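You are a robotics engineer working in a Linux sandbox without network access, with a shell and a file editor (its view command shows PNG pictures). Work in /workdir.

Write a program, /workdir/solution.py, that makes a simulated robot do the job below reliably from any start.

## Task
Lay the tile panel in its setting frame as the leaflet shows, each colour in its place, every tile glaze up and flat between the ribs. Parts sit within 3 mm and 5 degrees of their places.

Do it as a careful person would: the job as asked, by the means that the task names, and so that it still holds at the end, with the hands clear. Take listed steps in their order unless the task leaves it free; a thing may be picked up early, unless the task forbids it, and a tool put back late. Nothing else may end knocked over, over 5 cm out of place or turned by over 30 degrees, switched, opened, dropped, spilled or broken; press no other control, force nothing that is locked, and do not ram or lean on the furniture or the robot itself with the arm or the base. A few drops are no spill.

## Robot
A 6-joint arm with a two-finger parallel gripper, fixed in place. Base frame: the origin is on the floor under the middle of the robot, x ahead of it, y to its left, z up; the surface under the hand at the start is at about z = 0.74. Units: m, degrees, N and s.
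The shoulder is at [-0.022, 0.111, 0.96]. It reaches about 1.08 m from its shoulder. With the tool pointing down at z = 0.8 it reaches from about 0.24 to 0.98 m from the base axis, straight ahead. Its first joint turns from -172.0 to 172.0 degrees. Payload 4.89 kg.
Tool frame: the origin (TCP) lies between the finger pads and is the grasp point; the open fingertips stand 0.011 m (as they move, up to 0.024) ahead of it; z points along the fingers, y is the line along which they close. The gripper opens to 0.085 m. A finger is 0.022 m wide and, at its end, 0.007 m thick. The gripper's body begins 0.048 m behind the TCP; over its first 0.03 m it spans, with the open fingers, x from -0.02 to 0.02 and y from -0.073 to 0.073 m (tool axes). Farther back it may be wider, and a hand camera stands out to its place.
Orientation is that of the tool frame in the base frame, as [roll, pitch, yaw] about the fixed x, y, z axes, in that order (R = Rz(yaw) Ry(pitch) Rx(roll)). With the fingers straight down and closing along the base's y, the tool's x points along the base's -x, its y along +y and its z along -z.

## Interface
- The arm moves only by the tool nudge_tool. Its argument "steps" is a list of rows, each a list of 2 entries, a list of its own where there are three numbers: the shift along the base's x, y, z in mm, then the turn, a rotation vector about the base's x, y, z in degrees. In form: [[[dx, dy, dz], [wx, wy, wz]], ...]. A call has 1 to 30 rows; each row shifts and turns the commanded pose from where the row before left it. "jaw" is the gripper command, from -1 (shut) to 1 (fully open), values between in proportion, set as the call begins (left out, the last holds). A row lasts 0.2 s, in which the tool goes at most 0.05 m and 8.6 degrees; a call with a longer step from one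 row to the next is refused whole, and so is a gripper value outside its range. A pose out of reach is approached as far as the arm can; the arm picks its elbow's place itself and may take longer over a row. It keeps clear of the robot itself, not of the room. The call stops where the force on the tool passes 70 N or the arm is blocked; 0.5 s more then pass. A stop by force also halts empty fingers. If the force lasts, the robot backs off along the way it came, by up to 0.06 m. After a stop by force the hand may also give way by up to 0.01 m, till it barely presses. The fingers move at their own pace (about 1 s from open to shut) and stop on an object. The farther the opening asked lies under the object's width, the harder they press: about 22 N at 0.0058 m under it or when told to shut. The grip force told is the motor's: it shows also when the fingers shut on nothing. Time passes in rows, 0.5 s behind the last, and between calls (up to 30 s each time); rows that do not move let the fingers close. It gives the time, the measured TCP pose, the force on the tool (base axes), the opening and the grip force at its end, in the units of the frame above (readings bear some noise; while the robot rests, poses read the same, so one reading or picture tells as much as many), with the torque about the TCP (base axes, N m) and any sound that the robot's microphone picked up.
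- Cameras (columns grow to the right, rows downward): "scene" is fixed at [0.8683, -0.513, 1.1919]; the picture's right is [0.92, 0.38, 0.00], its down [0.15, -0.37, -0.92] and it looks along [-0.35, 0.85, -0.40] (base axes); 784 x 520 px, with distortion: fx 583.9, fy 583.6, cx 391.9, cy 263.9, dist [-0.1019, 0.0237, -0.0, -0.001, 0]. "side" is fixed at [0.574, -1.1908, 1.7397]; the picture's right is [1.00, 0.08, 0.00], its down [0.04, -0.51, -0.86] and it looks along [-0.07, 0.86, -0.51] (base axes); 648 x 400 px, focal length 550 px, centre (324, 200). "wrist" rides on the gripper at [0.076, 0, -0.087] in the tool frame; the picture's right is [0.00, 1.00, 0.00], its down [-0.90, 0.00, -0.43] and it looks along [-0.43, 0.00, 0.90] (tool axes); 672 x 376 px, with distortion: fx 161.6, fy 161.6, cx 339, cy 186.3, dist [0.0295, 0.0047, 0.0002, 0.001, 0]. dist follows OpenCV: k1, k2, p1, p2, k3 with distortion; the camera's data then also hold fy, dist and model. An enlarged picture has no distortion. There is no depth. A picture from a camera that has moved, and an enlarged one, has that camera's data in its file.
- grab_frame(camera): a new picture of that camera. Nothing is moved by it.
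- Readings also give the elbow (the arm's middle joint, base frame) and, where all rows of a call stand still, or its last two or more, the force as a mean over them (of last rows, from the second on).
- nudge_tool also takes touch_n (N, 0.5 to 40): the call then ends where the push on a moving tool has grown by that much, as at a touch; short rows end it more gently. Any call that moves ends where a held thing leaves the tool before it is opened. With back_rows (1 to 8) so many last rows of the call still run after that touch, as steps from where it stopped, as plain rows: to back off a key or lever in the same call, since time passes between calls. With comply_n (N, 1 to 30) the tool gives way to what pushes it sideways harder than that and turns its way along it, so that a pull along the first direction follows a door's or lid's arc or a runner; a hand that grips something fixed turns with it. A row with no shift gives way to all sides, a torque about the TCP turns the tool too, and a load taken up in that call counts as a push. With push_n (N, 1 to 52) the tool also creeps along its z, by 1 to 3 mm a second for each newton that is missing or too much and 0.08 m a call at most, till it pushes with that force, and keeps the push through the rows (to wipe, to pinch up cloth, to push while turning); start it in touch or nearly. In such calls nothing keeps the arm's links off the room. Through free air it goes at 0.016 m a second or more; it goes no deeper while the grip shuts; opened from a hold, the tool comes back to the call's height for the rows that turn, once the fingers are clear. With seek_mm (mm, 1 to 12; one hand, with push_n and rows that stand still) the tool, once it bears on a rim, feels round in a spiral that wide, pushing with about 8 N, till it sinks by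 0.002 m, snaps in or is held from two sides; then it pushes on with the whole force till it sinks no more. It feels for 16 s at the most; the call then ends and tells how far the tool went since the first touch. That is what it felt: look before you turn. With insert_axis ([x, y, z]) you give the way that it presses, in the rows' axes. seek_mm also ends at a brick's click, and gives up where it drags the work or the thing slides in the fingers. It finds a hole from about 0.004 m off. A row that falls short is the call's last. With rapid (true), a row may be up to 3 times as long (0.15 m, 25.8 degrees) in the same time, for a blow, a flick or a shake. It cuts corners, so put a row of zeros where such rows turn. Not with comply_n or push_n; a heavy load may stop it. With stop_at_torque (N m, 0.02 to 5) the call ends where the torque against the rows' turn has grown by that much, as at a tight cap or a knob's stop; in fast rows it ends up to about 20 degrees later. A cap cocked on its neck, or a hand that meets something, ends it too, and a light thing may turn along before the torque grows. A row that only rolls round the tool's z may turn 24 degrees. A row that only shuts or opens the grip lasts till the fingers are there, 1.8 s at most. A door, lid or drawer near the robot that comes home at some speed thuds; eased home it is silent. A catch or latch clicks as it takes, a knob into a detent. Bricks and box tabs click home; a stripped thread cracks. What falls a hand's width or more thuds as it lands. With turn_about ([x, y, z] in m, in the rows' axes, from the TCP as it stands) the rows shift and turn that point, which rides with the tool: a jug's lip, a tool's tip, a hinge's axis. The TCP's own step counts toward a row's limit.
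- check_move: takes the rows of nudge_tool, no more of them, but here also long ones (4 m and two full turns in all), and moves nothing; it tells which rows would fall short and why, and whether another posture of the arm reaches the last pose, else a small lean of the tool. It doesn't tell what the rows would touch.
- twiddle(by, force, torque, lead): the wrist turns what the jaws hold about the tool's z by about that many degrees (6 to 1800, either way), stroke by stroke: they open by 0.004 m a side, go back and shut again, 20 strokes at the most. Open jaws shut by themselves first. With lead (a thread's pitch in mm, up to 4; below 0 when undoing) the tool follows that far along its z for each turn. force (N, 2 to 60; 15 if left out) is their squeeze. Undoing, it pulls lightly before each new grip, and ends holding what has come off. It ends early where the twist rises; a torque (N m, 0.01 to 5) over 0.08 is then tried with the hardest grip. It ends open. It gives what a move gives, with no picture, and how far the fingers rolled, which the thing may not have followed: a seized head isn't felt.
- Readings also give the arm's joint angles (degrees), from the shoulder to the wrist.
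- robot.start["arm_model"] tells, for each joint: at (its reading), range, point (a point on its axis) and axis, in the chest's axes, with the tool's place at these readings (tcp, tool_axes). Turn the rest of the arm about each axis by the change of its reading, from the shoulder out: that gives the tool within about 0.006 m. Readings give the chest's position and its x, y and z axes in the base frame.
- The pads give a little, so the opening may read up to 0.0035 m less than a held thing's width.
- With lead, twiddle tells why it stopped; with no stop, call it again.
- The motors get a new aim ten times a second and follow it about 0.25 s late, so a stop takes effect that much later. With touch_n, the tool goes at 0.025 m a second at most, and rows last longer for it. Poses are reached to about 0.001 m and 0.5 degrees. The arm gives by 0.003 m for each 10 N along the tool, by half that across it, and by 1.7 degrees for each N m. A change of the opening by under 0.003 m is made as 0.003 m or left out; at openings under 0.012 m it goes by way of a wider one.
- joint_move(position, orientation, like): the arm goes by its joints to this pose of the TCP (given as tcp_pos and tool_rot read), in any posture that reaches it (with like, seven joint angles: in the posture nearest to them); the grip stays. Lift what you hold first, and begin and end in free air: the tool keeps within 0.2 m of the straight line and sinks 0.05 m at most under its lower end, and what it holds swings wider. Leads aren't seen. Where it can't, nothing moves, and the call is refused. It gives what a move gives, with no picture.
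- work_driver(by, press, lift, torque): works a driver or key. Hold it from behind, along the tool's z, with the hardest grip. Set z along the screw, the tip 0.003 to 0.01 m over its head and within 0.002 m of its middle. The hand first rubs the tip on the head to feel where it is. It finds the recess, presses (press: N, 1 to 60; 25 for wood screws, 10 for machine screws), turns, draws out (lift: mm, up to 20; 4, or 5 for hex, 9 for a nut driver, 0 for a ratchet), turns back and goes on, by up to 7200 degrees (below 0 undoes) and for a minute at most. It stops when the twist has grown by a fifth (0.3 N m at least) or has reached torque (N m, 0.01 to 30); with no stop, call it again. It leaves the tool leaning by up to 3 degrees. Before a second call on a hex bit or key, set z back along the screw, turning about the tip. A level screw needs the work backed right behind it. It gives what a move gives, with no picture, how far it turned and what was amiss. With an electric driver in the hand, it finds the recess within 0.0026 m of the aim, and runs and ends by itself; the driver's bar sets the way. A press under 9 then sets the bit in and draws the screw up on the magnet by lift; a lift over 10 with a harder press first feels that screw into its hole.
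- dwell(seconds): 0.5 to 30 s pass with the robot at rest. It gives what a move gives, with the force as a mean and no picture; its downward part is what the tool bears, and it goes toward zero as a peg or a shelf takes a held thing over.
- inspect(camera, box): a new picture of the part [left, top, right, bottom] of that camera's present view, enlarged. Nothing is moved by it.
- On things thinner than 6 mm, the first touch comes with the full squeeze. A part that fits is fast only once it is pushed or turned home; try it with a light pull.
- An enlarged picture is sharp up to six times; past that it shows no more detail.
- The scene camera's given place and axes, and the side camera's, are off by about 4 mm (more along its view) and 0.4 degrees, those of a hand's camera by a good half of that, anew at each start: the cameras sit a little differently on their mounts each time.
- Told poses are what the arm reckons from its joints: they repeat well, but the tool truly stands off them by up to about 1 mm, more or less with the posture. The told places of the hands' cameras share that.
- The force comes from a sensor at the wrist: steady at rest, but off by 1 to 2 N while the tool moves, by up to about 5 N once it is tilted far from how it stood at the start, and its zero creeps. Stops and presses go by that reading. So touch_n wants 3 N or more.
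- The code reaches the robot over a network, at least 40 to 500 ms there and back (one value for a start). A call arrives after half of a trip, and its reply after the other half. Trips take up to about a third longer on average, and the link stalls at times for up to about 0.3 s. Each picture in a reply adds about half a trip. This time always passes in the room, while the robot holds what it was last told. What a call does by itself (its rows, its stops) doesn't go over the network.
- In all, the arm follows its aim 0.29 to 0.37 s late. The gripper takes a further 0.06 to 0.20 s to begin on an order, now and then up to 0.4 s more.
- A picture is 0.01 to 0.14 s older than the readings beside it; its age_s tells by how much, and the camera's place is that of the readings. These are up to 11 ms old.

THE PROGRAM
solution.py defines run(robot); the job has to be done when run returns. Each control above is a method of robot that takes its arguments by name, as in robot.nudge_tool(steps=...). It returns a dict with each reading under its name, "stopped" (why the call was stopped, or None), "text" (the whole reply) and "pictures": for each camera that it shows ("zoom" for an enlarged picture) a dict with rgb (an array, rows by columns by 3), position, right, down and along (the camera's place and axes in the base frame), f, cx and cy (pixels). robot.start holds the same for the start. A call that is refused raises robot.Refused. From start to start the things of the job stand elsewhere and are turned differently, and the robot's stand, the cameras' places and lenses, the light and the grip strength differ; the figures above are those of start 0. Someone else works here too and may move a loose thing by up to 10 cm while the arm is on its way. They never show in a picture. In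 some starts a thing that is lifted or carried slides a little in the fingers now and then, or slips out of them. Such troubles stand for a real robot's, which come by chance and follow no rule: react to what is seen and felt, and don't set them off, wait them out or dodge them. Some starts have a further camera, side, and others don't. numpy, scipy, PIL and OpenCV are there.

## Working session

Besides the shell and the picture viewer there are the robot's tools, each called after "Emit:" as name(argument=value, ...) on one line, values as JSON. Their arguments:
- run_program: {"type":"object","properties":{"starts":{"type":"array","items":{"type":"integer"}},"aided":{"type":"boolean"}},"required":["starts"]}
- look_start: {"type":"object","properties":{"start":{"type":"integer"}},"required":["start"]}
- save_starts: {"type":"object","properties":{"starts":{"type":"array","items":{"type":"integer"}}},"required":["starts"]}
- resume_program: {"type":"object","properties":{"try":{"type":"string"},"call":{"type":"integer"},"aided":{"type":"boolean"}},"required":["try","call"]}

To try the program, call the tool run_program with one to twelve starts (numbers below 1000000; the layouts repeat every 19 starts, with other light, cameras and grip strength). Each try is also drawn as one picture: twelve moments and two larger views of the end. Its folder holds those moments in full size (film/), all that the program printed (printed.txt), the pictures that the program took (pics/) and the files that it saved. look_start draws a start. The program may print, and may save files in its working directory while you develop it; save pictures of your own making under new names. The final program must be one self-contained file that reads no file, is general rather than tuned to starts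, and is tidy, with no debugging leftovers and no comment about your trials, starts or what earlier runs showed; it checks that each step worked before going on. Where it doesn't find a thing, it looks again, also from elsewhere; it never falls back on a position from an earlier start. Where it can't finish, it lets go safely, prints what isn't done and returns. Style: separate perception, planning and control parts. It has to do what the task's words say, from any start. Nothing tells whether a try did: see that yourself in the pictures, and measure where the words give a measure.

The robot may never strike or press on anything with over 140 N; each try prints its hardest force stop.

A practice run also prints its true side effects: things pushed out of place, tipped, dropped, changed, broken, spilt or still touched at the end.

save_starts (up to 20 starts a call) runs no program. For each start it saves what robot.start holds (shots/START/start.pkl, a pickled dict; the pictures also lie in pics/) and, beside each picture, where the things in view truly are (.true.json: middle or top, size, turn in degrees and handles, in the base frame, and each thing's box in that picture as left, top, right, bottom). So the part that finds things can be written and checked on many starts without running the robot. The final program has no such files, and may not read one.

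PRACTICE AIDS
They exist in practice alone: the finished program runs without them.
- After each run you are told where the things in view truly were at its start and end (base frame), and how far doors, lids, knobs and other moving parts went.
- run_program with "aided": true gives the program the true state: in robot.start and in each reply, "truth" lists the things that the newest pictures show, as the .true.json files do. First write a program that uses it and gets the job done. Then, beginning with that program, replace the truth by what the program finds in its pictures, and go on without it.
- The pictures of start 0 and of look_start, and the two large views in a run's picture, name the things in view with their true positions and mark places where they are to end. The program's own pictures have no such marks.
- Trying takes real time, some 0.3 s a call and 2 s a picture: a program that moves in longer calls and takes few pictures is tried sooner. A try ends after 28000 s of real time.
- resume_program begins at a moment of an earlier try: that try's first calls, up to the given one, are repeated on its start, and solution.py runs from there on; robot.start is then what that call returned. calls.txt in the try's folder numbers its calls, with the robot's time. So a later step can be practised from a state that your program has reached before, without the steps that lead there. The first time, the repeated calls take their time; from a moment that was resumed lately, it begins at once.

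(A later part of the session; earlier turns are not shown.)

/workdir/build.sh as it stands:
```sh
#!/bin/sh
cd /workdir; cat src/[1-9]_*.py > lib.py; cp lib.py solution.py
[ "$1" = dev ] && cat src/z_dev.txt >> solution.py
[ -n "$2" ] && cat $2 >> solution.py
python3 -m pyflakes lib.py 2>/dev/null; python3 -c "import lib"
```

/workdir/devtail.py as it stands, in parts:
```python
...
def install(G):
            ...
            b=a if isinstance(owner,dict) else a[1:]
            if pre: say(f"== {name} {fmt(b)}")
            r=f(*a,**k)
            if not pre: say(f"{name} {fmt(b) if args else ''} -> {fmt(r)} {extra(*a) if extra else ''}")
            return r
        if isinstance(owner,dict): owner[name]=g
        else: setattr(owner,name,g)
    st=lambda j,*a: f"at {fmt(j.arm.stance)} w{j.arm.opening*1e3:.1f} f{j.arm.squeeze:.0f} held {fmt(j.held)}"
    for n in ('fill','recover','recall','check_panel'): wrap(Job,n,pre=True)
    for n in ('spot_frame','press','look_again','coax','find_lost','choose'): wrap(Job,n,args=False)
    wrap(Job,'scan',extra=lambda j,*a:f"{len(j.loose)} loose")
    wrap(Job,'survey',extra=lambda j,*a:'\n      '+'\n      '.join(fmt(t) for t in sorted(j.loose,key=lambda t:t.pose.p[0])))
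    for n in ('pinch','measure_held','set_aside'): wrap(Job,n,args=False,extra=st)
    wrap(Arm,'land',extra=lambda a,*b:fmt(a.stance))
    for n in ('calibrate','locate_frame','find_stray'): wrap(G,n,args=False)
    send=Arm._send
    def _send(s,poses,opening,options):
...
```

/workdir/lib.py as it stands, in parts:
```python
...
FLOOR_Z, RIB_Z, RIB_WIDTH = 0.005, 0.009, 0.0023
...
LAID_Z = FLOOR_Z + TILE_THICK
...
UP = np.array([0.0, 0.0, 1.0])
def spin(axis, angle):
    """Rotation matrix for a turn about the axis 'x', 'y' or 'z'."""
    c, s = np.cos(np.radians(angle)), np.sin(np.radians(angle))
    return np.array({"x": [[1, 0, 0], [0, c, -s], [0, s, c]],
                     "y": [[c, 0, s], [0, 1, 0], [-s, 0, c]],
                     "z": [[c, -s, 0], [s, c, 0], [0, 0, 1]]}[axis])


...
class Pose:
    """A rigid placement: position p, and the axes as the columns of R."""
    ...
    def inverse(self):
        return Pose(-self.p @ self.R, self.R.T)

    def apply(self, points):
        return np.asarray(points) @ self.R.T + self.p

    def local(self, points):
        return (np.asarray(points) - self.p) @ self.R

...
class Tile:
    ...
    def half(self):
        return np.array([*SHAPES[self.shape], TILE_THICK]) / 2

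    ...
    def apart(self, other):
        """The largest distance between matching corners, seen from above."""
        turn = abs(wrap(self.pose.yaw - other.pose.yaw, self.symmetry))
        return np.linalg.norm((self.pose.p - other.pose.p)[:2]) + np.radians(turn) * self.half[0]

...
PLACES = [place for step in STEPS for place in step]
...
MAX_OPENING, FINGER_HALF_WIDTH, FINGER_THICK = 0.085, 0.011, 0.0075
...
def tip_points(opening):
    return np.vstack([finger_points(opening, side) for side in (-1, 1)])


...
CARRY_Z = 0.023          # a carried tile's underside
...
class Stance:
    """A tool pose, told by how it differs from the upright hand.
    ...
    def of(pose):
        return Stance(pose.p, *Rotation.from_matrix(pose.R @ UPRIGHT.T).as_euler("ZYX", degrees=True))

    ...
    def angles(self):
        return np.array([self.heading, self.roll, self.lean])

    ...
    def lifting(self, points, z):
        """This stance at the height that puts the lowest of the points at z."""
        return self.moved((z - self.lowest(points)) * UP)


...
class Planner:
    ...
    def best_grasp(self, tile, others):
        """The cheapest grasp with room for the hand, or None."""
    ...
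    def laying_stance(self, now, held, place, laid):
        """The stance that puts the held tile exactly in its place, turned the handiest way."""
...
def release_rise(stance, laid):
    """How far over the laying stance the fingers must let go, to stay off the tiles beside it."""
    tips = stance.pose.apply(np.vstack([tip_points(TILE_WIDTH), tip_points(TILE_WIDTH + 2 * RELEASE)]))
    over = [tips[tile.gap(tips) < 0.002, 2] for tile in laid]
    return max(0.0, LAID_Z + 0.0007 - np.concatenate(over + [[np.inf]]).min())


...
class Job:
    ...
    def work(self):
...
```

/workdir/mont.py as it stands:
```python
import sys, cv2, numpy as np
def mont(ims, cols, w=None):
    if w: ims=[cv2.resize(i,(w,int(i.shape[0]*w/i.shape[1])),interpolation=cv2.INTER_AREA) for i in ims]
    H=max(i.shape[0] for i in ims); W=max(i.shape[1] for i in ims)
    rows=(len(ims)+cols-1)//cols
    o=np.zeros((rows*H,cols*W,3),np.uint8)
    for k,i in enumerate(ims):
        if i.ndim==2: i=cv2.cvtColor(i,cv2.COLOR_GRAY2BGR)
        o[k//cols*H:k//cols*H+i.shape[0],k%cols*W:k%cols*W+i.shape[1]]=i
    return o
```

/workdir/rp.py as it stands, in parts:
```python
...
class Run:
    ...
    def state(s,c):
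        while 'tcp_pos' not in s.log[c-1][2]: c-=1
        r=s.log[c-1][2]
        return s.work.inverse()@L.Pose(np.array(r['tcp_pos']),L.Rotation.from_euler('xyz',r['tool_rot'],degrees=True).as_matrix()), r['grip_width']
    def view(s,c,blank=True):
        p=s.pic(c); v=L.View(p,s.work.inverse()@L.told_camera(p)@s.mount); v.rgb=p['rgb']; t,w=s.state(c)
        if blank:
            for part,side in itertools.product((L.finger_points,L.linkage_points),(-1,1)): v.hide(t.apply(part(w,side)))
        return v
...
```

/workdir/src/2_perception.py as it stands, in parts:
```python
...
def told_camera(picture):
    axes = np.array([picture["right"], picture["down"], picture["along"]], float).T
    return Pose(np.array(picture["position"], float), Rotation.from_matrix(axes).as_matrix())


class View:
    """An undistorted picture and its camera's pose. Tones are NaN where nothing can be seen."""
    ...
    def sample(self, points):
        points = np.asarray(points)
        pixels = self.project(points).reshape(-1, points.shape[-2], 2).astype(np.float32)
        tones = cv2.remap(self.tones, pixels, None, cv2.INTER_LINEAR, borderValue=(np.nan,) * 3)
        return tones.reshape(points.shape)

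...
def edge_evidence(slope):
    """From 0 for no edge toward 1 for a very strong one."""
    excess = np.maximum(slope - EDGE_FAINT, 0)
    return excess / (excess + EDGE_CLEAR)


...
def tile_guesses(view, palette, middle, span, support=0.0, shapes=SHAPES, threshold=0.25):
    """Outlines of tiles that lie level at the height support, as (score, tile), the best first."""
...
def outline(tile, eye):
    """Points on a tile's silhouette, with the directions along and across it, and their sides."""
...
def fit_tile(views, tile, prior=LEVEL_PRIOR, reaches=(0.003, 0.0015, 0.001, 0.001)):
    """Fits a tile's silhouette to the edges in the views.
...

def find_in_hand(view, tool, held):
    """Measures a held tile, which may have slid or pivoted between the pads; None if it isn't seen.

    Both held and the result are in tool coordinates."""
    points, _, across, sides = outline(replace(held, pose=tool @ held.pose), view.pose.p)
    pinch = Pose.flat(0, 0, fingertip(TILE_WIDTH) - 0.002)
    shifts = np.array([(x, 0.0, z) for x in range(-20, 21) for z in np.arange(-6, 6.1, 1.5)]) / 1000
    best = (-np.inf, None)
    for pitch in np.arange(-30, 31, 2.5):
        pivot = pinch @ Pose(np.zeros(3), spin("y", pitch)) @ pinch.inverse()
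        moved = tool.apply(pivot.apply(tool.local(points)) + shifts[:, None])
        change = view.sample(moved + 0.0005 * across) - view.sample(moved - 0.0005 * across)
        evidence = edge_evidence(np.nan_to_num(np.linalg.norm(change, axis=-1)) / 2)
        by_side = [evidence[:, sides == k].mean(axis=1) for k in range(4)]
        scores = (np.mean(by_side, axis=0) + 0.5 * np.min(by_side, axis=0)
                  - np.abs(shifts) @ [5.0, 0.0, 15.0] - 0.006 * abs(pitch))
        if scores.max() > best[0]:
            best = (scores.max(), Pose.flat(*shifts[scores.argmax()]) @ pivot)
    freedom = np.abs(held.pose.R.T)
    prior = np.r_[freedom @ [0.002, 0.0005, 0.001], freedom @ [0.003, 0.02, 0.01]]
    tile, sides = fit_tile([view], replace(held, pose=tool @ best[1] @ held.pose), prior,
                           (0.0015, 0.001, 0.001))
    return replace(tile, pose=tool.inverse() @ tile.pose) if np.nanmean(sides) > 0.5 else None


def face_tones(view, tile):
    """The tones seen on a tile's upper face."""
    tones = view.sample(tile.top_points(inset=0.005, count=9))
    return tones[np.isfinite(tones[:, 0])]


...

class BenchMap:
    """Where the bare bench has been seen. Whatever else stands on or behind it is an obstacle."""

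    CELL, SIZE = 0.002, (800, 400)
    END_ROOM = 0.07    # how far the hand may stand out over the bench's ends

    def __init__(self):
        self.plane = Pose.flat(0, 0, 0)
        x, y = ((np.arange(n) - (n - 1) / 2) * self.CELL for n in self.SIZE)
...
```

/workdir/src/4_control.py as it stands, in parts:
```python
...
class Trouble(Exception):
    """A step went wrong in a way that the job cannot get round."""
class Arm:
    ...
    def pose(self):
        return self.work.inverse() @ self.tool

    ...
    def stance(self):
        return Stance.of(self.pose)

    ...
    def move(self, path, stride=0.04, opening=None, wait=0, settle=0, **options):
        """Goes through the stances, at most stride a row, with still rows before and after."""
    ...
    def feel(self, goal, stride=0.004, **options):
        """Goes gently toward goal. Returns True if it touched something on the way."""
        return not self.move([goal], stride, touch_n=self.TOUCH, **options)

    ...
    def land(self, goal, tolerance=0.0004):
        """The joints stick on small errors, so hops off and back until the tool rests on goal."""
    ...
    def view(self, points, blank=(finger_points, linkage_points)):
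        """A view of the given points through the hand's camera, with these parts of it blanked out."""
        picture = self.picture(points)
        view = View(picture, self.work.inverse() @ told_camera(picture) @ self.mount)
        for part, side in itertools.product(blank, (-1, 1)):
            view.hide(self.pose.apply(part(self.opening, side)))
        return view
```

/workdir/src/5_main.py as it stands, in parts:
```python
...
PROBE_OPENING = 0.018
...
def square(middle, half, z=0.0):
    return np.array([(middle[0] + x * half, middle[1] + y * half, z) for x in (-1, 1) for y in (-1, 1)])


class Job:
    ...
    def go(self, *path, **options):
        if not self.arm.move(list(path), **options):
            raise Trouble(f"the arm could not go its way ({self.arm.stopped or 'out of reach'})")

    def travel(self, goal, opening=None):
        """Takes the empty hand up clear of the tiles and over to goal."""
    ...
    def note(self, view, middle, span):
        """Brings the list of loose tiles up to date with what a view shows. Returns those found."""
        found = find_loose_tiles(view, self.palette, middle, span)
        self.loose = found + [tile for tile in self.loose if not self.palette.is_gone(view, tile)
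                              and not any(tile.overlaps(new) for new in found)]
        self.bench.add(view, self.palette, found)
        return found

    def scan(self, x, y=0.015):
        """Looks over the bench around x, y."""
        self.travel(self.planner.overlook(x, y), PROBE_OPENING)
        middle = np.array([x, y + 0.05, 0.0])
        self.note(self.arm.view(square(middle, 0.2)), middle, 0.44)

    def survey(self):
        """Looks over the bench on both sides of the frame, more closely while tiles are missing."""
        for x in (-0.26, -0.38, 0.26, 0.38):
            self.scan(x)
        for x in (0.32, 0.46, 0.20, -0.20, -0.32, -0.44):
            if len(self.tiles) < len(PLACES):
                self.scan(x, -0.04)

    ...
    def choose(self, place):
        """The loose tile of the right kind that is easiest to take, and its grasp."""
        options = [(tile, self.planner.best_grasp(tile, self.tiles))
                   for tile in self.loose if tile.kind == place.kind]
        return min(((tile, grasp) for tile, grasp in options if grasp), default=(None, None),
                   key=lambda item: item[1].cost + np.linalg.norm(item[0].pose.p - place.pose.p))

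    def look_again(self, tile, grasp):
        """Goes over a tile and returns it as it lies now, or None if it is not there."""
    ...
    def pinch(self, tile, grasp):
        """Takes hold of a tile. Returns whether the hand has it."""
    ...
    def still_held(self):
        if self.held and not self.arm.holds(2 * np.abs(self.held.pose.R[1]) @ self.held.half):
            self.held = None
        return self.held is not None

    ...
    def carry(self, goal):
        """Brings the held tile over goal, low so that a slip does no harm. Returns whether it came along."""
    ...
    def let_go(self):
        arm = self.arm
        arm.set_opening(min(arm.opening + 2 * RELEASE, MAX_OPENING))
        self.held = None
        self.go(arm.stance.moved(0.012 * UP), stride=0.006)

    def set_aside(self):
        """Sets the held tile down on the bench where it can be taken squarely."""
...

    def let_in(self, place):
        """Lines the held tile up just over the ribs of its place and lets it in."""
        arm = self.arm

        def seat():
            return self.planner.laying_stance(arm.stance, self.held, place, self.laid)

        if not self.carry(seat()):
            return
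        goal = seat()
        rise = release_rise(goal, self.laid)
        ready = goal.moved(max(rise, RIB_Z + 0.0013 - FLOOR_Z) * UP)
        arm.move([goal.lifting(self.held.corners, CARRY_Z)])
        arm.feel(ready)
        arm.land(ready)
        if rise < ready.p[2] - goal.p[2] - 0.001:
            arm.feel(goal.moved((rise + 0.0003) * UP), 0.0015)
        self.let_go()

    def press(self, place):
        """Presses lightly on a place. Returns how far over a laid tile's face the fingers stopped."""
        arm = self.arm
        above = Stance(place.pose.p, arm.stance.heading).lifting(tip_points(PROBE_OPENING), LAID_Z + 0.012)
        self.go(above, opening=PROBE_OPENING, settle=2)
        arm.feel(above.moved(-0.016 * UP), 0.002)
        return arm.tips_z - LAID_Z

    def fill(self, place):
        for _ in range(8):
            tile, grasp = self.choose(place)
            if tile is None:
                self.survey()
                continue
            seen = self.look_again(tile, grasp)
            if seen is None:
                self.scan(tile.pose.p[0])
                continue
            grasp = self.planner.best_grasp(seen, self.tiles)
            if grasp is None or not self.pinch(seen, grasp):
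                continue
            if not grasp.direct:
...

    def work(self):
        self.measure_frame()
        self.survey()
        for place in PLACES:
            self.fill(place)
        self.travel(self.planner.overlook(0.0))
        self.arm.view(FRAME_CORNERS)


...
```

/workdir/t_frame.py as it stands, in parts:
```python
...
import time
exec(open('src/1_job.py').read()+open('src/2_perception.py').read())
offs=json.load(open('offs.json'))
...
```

View /workdir/v/a.jpg

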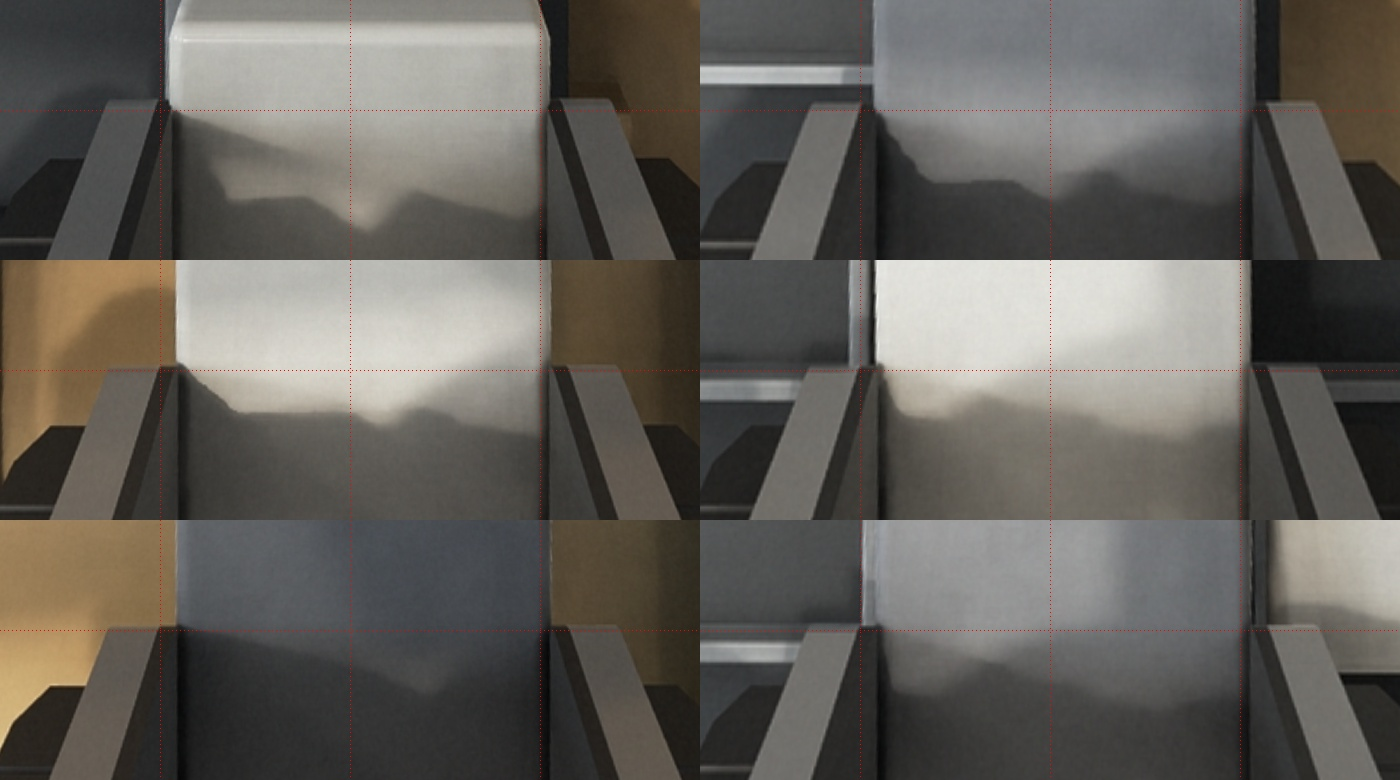

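```bash
cd /workdir; cat > t5.py <<'EOF'
from rp import *
for n,st in ((9,0),(8,13)):
  r=Run(n,st)
  def show(tag,tool,pic,extra=''):
    ct=tool.inverse()@L.told_camera(pic)
    R0=np.array([[0,1,0],[-.9025,0,-.4307],[-.4307,0,.9025]]).T
    print(tag,(ct.p*1e3).round(2),L.Rotation.from_matrix(ct.R@R0.T).as_rotvec(degrees=True).round(2),extra)
  s=r.start; show('start',L.Pose(np.array(s['tcp_pos']),L.Rotation.from_euler('xyz',s['tool_rot'],degrees=True).as_matrix()),s['pictures']['wrist'])
  for c in r.calls[2:]:
    t,w=r.state(c); S=L.Stance.of(t); show(c,r.work@t,r.log[c-1][2]['pictures']['zoom'],f"{(S.p*1e3).round()} {S.angles.round(1)} {r.log[c-2][2].get('tool_rot')}")
print({k:v for k,v in r.log[r.calls[-1]-1][2].items()})
EOF
python3 t5.py
```

```text
start [ 76.6   0.4 -86.2] [-0.09 -0.05 -0.06] 
4 [ 76.08   1.32 -86.16] [-0.   -0.01 -0.01] [ 16. -19. 203.] [-0.5  0.2  0. ] [179.9, 0.2, -135.5]
5 [ 76.08   1.46 -86.16] [ 0.01 -0.01  0.01] [ 16. -19. 203.] [-0.5  0.2  0. ] None
7 [ 76.14   1.08 -86.36] [-0.03 -0.03 -0.05] [-99.  20.  83.] [-0.1  0.2  0. ] [179.9, 0.2, -135.1]
9 [ 76.59  -0.09 -86.47] [-0.06  0.08 -0.04] [-99.  -1.  83.] [-89.7  -0.1  -0.2] [179.9, -0.1, 135.3]
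11 [ 76.52  -0.6  -86.17] [-0.13  0.06 -0.  ] [121.  -1.  83.] [-89.6  -0.2  -0.2] [-180.0, -0.1, 135.4]
13 [ 76.02   1.2  -86.27] [-0.02 -0.07  0.02] [101.  20.  83.] [-0.   0.1 -0.3] [180.0, -0.1, -135.0]
15 [ 74.46   0.48 -86.3 ] [0.04 0.01 0.01] [101.  -0.  83.] [90.1  0.2  0.1] [180.0, 0.0, -44.9]
17 [ 74.53   0.14 -86.  ] [ 0.04 -0.   -0.04] [-119.   -2.   84.] [90.   0.2  0.1] [180.0, 0.0, -45.0]
22 [ 76.43   0.77 -86.46] [ 0.   -0.09 -0.06] [-261.   15.  200.] [-0.  -0.  14.7] [-179.9, 14.9, -135.0]
24 [ 76.5    0.98 -86.48] [-0.   -0.06 -0.05] [-380.   15.  200.] [-0.  -0.  14.7] [-179.9, 14.9, -135.0]
26 [ 76.26   1.21 -86.49] [-0.08 -0.1  -0.02] [261.  15. 199.] [ 0.  -0.1 15.1] [-179.8, 15.3, -134.9]
28 [ 76.39   0.93 -86.01] [-0.05 -0.1  -0.04] [380.  15. 199.] [ 0.  -0.1 15.1] [-179.8, 15.3, -134.9]
30 [ 75.99   1.06 -86.2 ] [ 0.03 -0.05 -0.02] [-331.  136.   66.] [0.1 0.2 0.1] [179.9, 0.3, -134.9]
37 [ 76.21   0.8  -86.37] [ 0.01 -0.01 -0.06] [-148.   64.   53.] [ 0.1 -0.3  0. ] [-179.6, 0.2, -134.9]
47 [ 76.16   1.18 -86.27] [-0.02 -0.02 -0.06] [-292.   55.   66.] [ 0.1 -0.1 -0.3] [-179.8, -0.1, -134.9]
53 [ 76.17   1.32 -86.44] [ 0.01 -0.12 -0.05] [-147.    0.   53.] [ 0.1 -0.1 -0.4] [-179.8, -0.2, -134.9]
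start [ 74.4   0.2 -86.2] [ 0.04 -0.05  0.08] 
4 [ 74.82  -0.38 -86.17] [0.1  0.01 0.08] [ -0. -26. 192.] [-0.2  0.1 -0.2] [179.9, -0.1, -135.3]
5 [ 74.82  -0.38 -86.17] [0.09 0.01 0.09] [ -0. -26. 192.] [-0.2  0.1 -0.2] None
7 [ 74.39  -0.66 -86.37] [ 0.09 -0.02  0.09] [-100.   21.   80.] [-0.2  0.1 -0.2] [179.9, -0.1, -135.3]
9 [ 75.09   1.13 -85.9 ] [-0.01 -0.06  0.09] [-100.    0.   80.] [-89.8  -0.   -0. ] [179.9, 0.0, 135.1]
11 [ 75.38   1.27 -86.3 ] [-0.   -0.07  0.07] [120.   0.  80.] [-89.8  -0.   -0. ] [179.9, 0.0, 135.1]
13 [ 74.74  -0.36 -86.1 ] [0.06 0.02 0.04] [99. 21. 79.] [ 0.2  0.1 -0.1] [179.9, 0.0, -134.9]
15 [ 76.43  -1.05 -86.14] [-0.01  0.12  0.13] [99.  1. 80.] [90.1  0.2  0.1] [179.9, 0.1, -45.0]
17 [ 76.43  -1.19 -86.14] [0.01 0.11 0.03] [-121.    1.   79.] [90.   0.2  0.1] [179.9, 0.1, -45.1]
22 [ 74.87  -0.75 -85.83] [0.04 0.07 0.01] [-259.   15.  199.] [-0.1 -0.2 15.1] [-179.8, 15.2, -135.1]
24 [ 74.68  -0.61 -85.99] [0.05 0.07 0.01] [-380.   15.  200.] [-0.1 -0.2 15.1] [-179.8, 15.2, -135.1]
26 [ 74.62  -0.58 -85.66] [0.09 0.08 0.07] [260.  16. 199.] [ 0.  -0.2 15.1] [-179.8, 15.2, -135.0]
28 [ 74.92  -0.82 -85.78] [ 0.06 -0.02  0.  ] [380.  15. 199.] [-0.1 -0.2 15. ] [-179.8, 15.1, -135.1]
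{'stopped': None, 'text': '1.88 times; it has an f, cx and cy of its own', '1.88 times; it has an f, cx and cy of its own': '', 'pictures': {'zoom': {'position': array([0.925, 0.027, 1.012]), 'right': array([-0.705,  0.709, -0.004]), 'down': array([0.536, 0.537, 0.651]), 'along': array([ 0.464,  0.457, -0.759]), 'f': 304.6, 'cx': 335.8, 'cy': 336.6, 'age_s': 0.121}}}
```

```bash
cd /workdir
python3 - <<'EOF'
p='src/4_control.py'; s=open(p).read()
s=s.replace('''        view = View(picture, self.work.inverse() @ told_camera(picture) @ self.mount)
''','''        # The camera's told place has an offset of its own, so it is reckoned from the TCP instead.
        axes = told_camera(picture).R
        camera = Pose(self.tool.p - axes @ self.lens_in_tool.inverse().p, axes)
        view = View(picture, self.work.inverse() @ camera @ self.mount)
''')
open(p,'w').write(s)
p='rp.py'; s=open(p).read()
s=s.replace("v=L.View(p,s.work.inverse()@L.told_camera(p)@s.mount); v.rgb=p['rgb']; t,w=s.state(c)",
"t,w=s.state(c); R=L.told_camera(p).R; v=L.View(p,s.work.inverse()@L.Pose((s.work@t).p-R@L.told_camera(s.start['pictures']['wrist']).local(s.start['tcp_pos']),R)@s.mount); v.rgb=p['rgb']")
open(p,'w').write(s)

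p='src/2_perception.py'; s=open(p).read()
old=s[s.index("def find_in_hand"):s.index("def face_tones")]
new='''def best_match(views, tile, turns, shifts, penalties):
    """Of the tile turned about its middle and then shifted in all these ways, the one most on edges."""
    by_side = []
    for view in views:
        points, _, across, sides = outline(tile, view.pose.p)
        moved = ((points - tile.pose.p) @ turns.transpose(0, 2, 1))[:, None] + tile.pose.p + shifts[:, None]
        change = view.sample(moved + 0.0005 * across) - view.sample(moved - 0.0005 * across)
        evidence = edge_evidence(np.nan_to_num(np.linalg.norm(change, axis=-1)) / 2)
        by_side += [evidence[..., sides == k].mean(axis=-1) for k in range(4)]
    scores = np.mean(by_side, axis=0) + 0.5 * np.min(by_side, axis=0) - penalties
    turn, shift = np.unravel_index(scores.argmax(), scores.shape)
    return replace(tile, pose=Pose(tile.pose.p + shifts[shift], turns[turn] @ tile.pose.R))


def find_in_hand(view, tool, held):
    """Measures a held tile, which may have slid or pivoted between the pads; None if it isn't seen.

    Both held and the result are in tool coordinates."""
    def fit(guess, shift, turn):
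        own = np.abs(held.pose.R.T)
        return fit_tile([view], guess, np.r_[own @ shift, own @ turn], (0.0012, 0.001, 0.001))

    expected = replace(held, pose=tool @ held.pose)
    tile, sides = fit(expected, (0.001, 0.0005, 0.0001), (0.0005, 0.0005, 0.003))
    if not np.all(sides > 0.6):
        pitches = np.arange(-30, 31, 2.0)
        turns = Rotation.from_rotvec(np.outer(pitches, tool.R[:, 1]), degrees=True).as_matrix()
        slides = np.array([(x, 0.0, z) for x in range(-20, 21) for z in range(-6, 9)]) / 1000
        penalties = 0.004 * np.abs(pitches)[:, None] + np.abs(slides) @ [5.0, 0.0, 12.0]
        guess = best_match([view], expected, turns, slides @ tool.R.T, penalties)
        tile, sides = fit(guess, (0.001, 0.0005, 0.0005), (0.001, 0.01, 0.005))
    return replace(tile, pose=tool.inverse() @ tile.pose) if np.mean(sides) > 0.6 else None


'''
s=s.replace(old,new)
s=s.replace('''class BenchMap:''','''def find_stray(views, palette, lost, middle, span, known):
    """A tile like the lost one that rests, perhaps askew, on the frame or on other tiles; or None."""
    def is_known(tile):
        return any(tile.shape == other.shape and tile.apart(other) < 0.004
                   and abs(tile.pose.p[2] - other.pose.p[2]) < 0.0025 for other in known)

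    found = []
    for view, support in itertools.product(views, (0.005, 0.011, 0.016)):
        for _, guess in tile_guesses(view, palette, middle, span, support, [lost.shape], 0.1)[:12]:
            tilts = np.array([(a, b, 0.0) for a in range(-18, 19, 3) for b in range(-18, 19, 3)])
            turns = Rotation.from_rotvec(tilts @ guess.pose.R.T, degrees=True).as_matrix()
            sight = (guess.pose.p - view.pose.p) / (guess.pose.p - view.pose.p)[2]
            shifts = np.array([rise * sight + (x, y, 0) for rise in np.arange(-4.5, 5, 1.5)
                               for x in (-0.8, 0, 0.8) for y in (-0.8, 0, 0.8)]) / 1000
            guess = best_match(views, guess, turns, shifts, 0.002 * np.abs(tilts).sum(axis=1)[:, None])
            tile, sides = fit_tile(views, guess, (0.002,) * 3 + (0.04,) * 3, (0.002, 0.0012, 0.001))
            if not is_known(tile) and np.all(sides > 0.4):
                found.append((sides.mean(), replace(tile, colour=lost.colour)))
    return found


class BenchMap:''')
open(p,'w').write(s)

p='src/5_main.py'; s=open(p).read()
old=s[s.index("    def let_in("):s.index("    def work(")]
new='''    def let_in(self, place):
        """Lines the held tile up just over the ribs of its place and lets it in, unless it is hindered."""
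        arm = self.arm
        if not self.carry(self.planner.laying_stance(arm.stance, self.held, place, self.laid)):
            return
        goal = self.planner.laying_stance(arm.stance, self.held, place, self.laid)
        rise = release_rise(goal, self.laid)
        ready = goal.moved(max(rise, RIB_Z + 0.0013 - FLOOR_Z) * UP)
        arm.move([goal.lifting(self.held.corners, CARRY_Z)])
        if arm.feel(ready):
            return
        arm.land(ready)
        if rise < ready.p[2] - goal.p[2] - 0.001:
            arm.feel(goal.moved((rise + 0.0003) * UP), 0.0015)
        self.let_go()

    def press(self, place):
        """Presses lightly on a place. Returns how far over a laid tile's face the fingers stopped."""
        arm = self.arm
        above = Stance(place.pose.p, arm.stance.heading).lifting(tip_points(PROBE_OPENING), LAID_Z + 0.014)
        self.go(above, opening=PROBE_OPENING, settle=2)
        arm.feel(above.moved(-0.018 * UP), 0.002)
        height = arm.tips_z - LAID_Z
        self.go(above)
        return height

    def tamp(self, place):
        """Sweeps the fingertips toward a place from each side, to push in a tile that rides on a rib."""
        arm = self.arm
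        for heading, side in ((0.0, -1), (0.0, 1), (np.copysign(90, arm.stance.heading), -1),
                              (np.copysign(90, arm.stance.heading), 1)):
            outward = spin("z", heading) @ [0.0, side, 0.0]
            crosswise = np.abs(outward @ place.pose.R)
            opening = max(PROBE_OPENING, 2 * crosswise[1::-1] @ place.half[:2] - 0.03)
            tips = tip_points(opening)
            end = Stance(place.pose.p, heading, lean=15.0 * (outward[1] > 0.5)).lifting(tips, LAID_Z + 0.001)
            front = end.pose.apply(tips)
            front = ((front[front[:, 2] < LAID_Z + 0.003] - place.pose.p) @ outward).min()
            end = end.moved((crosswise @ place.half + 0.0002 - front) * outward)
            start = end.moved(0.014 * outward)
            self.go(arm.stance.lifting(tips, 0.035), start.lifting(tips, 0.035), opening=opening, settle=1)
            if not arm.feel(start):
                arm.feel(end, 0.002)
        self.go(arm.stance.lifting(tips, 0.035))

    def fill(self, place):
        for _ in range(8):
            tile, grasp = self.choose(place)
            if tile is None:
                self.survey()
                continue
            seen = self.look_again(tile, grasp)
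            if seen is None:
                self.scan(tile.pose.p[0])
                continue
            grasp = self.planner.best_grasp(seen, self.tiles)
            if grasp is None or not self.pinch(seen, grasp):
                continue
            if grasp.direct:
                self.let_in(place)
            if self.still_held():
                self.set_aside()
                if len(self.tiles) == len(PLACES):
                    continue
            spot = self.arm.pose.p
            if np.linalg.norm((spot - place.pose.p)[:2]) < 0.04:
                height = self.press(place)
                if height > 0.0012:
                    self.tamp(place)
                    height = self.press(place)
                if abs(height) <= 0.0012:
                    self.laid.append(place)
                    return
            self.recover(seen, spot)
        raise Trouble(f"no {place.kind} tile could be laid")

    def recover(self, lost, spot):
        views = []
        for dx in (-0.06, 0.06):
            self.travel(Stance(np.array([spot[0] + dx, min(spot[1] + 0.03, 0.06), 0.11])), MAX_OPENING)
            views.append(self.arm.view(square(spot, 0.1)))
            self.note(views[-1], spot, 0.3)
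        if len(self.tiles) < len(PLACES):
            raise Trouble("lost")

'''
s=s.replace(old,new)
open(p,'w').write(s)
EOF
sed -i "s/for n in ('fill','recover','recall','check_panel')/for n in ('fill','recover','tamp','check_panel')/" devtail.py; ./build.sh dev
```

```text
(no output)
```

Emit:
run_program(starts=[0])

```text
start 0: the program ran to its end; ended at 634 s after 389 calls; force stops 0; side effects: none; picture: runs/010_start0/film.png
truly, at the start (base frame, m): green long tile middle [0.365, 0.549, 0.754], turned -142.0 degrees; grey long tile middle [0.254, 0.52, 0.754], turned 45.0 degrees; white square tile middle [0.368, 0.688, 0.754], turned 45.0 degrees; green long tile middle [0.713, 0.06, 0.754], turned 45.0 degrees; grey long tile middle [0.76, 0.014, 0.754], turned 45.0 degrees; white square tile middle [0.789, 0.267, 0.754], turned 45.0 degrees; green long tile middle [0.207, 0.566, 0.754], turned 45.0 degrees; grey square tile middle [0.889, 0.161, 0.754], turned 136.0 degrees; white long tile middle [0.16, 0.613, 0.754], turned 45.0 degrees; green long tile middle [0.62, 0.154, 0.754], turned 45.0 degrees; grey long tile middle [0.745, 0.185, 0.754], turned 45.0 degrees; white long tile middle [0.791, 0.138, 0.754], turned 45.0 degrees; grey long tile middle [0.332, 0.598, 0.754], turned 45.0 degrees; white long tile middle [0.3, 0.473, 0.754], turned 45.0 degrees; green square tile middle [0.835, 0.221, 0.754], turned 45.0 degrees; grey long tile middle [0.285, 0.644, 0.754], turned 45.0 degrees
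truly, at the end (base frame, m): green long tile middle [0.366, 0.396, 0.759], turned 134.0 degrees; grey long tile middle [0.454, 0.456, 0.759], turned 45.0 degrees; white square tile middle [0.44, 0.501, 0.759], turned 45.0 degrees; green long tile middle [0.573, 0.219, 0.759], turned 45.0 degrees; grey long tile middle [0.484, 0.278, 0.759], turned 135.0 degrees; white square tile middle [0.618, 0.323, 0.759], turned -45.0 degrees; green long tile middle [0.425, 0.397, 0.759], turned 135.0 degrees; grey square tile middle [0.648, 0.293, 0.759], turned 135.0 degrees; white long tile middle [0.574, 0.338, 0.759], turned 45.0 degrees; green long tile middle [0.543, 0.397, 0.759], turned 135.0 degrees; grey long tile middle [0.603, 0.278, 0.759], turned -45.0 degrees; white long tile middle [0.514, 0.338, 0.759], turned 45.0 degrees; grey long tile middle [0.395, 0.457, 0.759], turned 45.0 degrees; white long tile middle [0.455, 0.338, 0.759], turned 45.0 degrees; green square tile middle [0.529, 0.234, 0.759], turned 45.0 degrees; grey long tile middle [0.543, 0.278, 0.759], turned 135.0 degrees
laid 19 calls 389 clock 633.6 real 478 cpu 26
```

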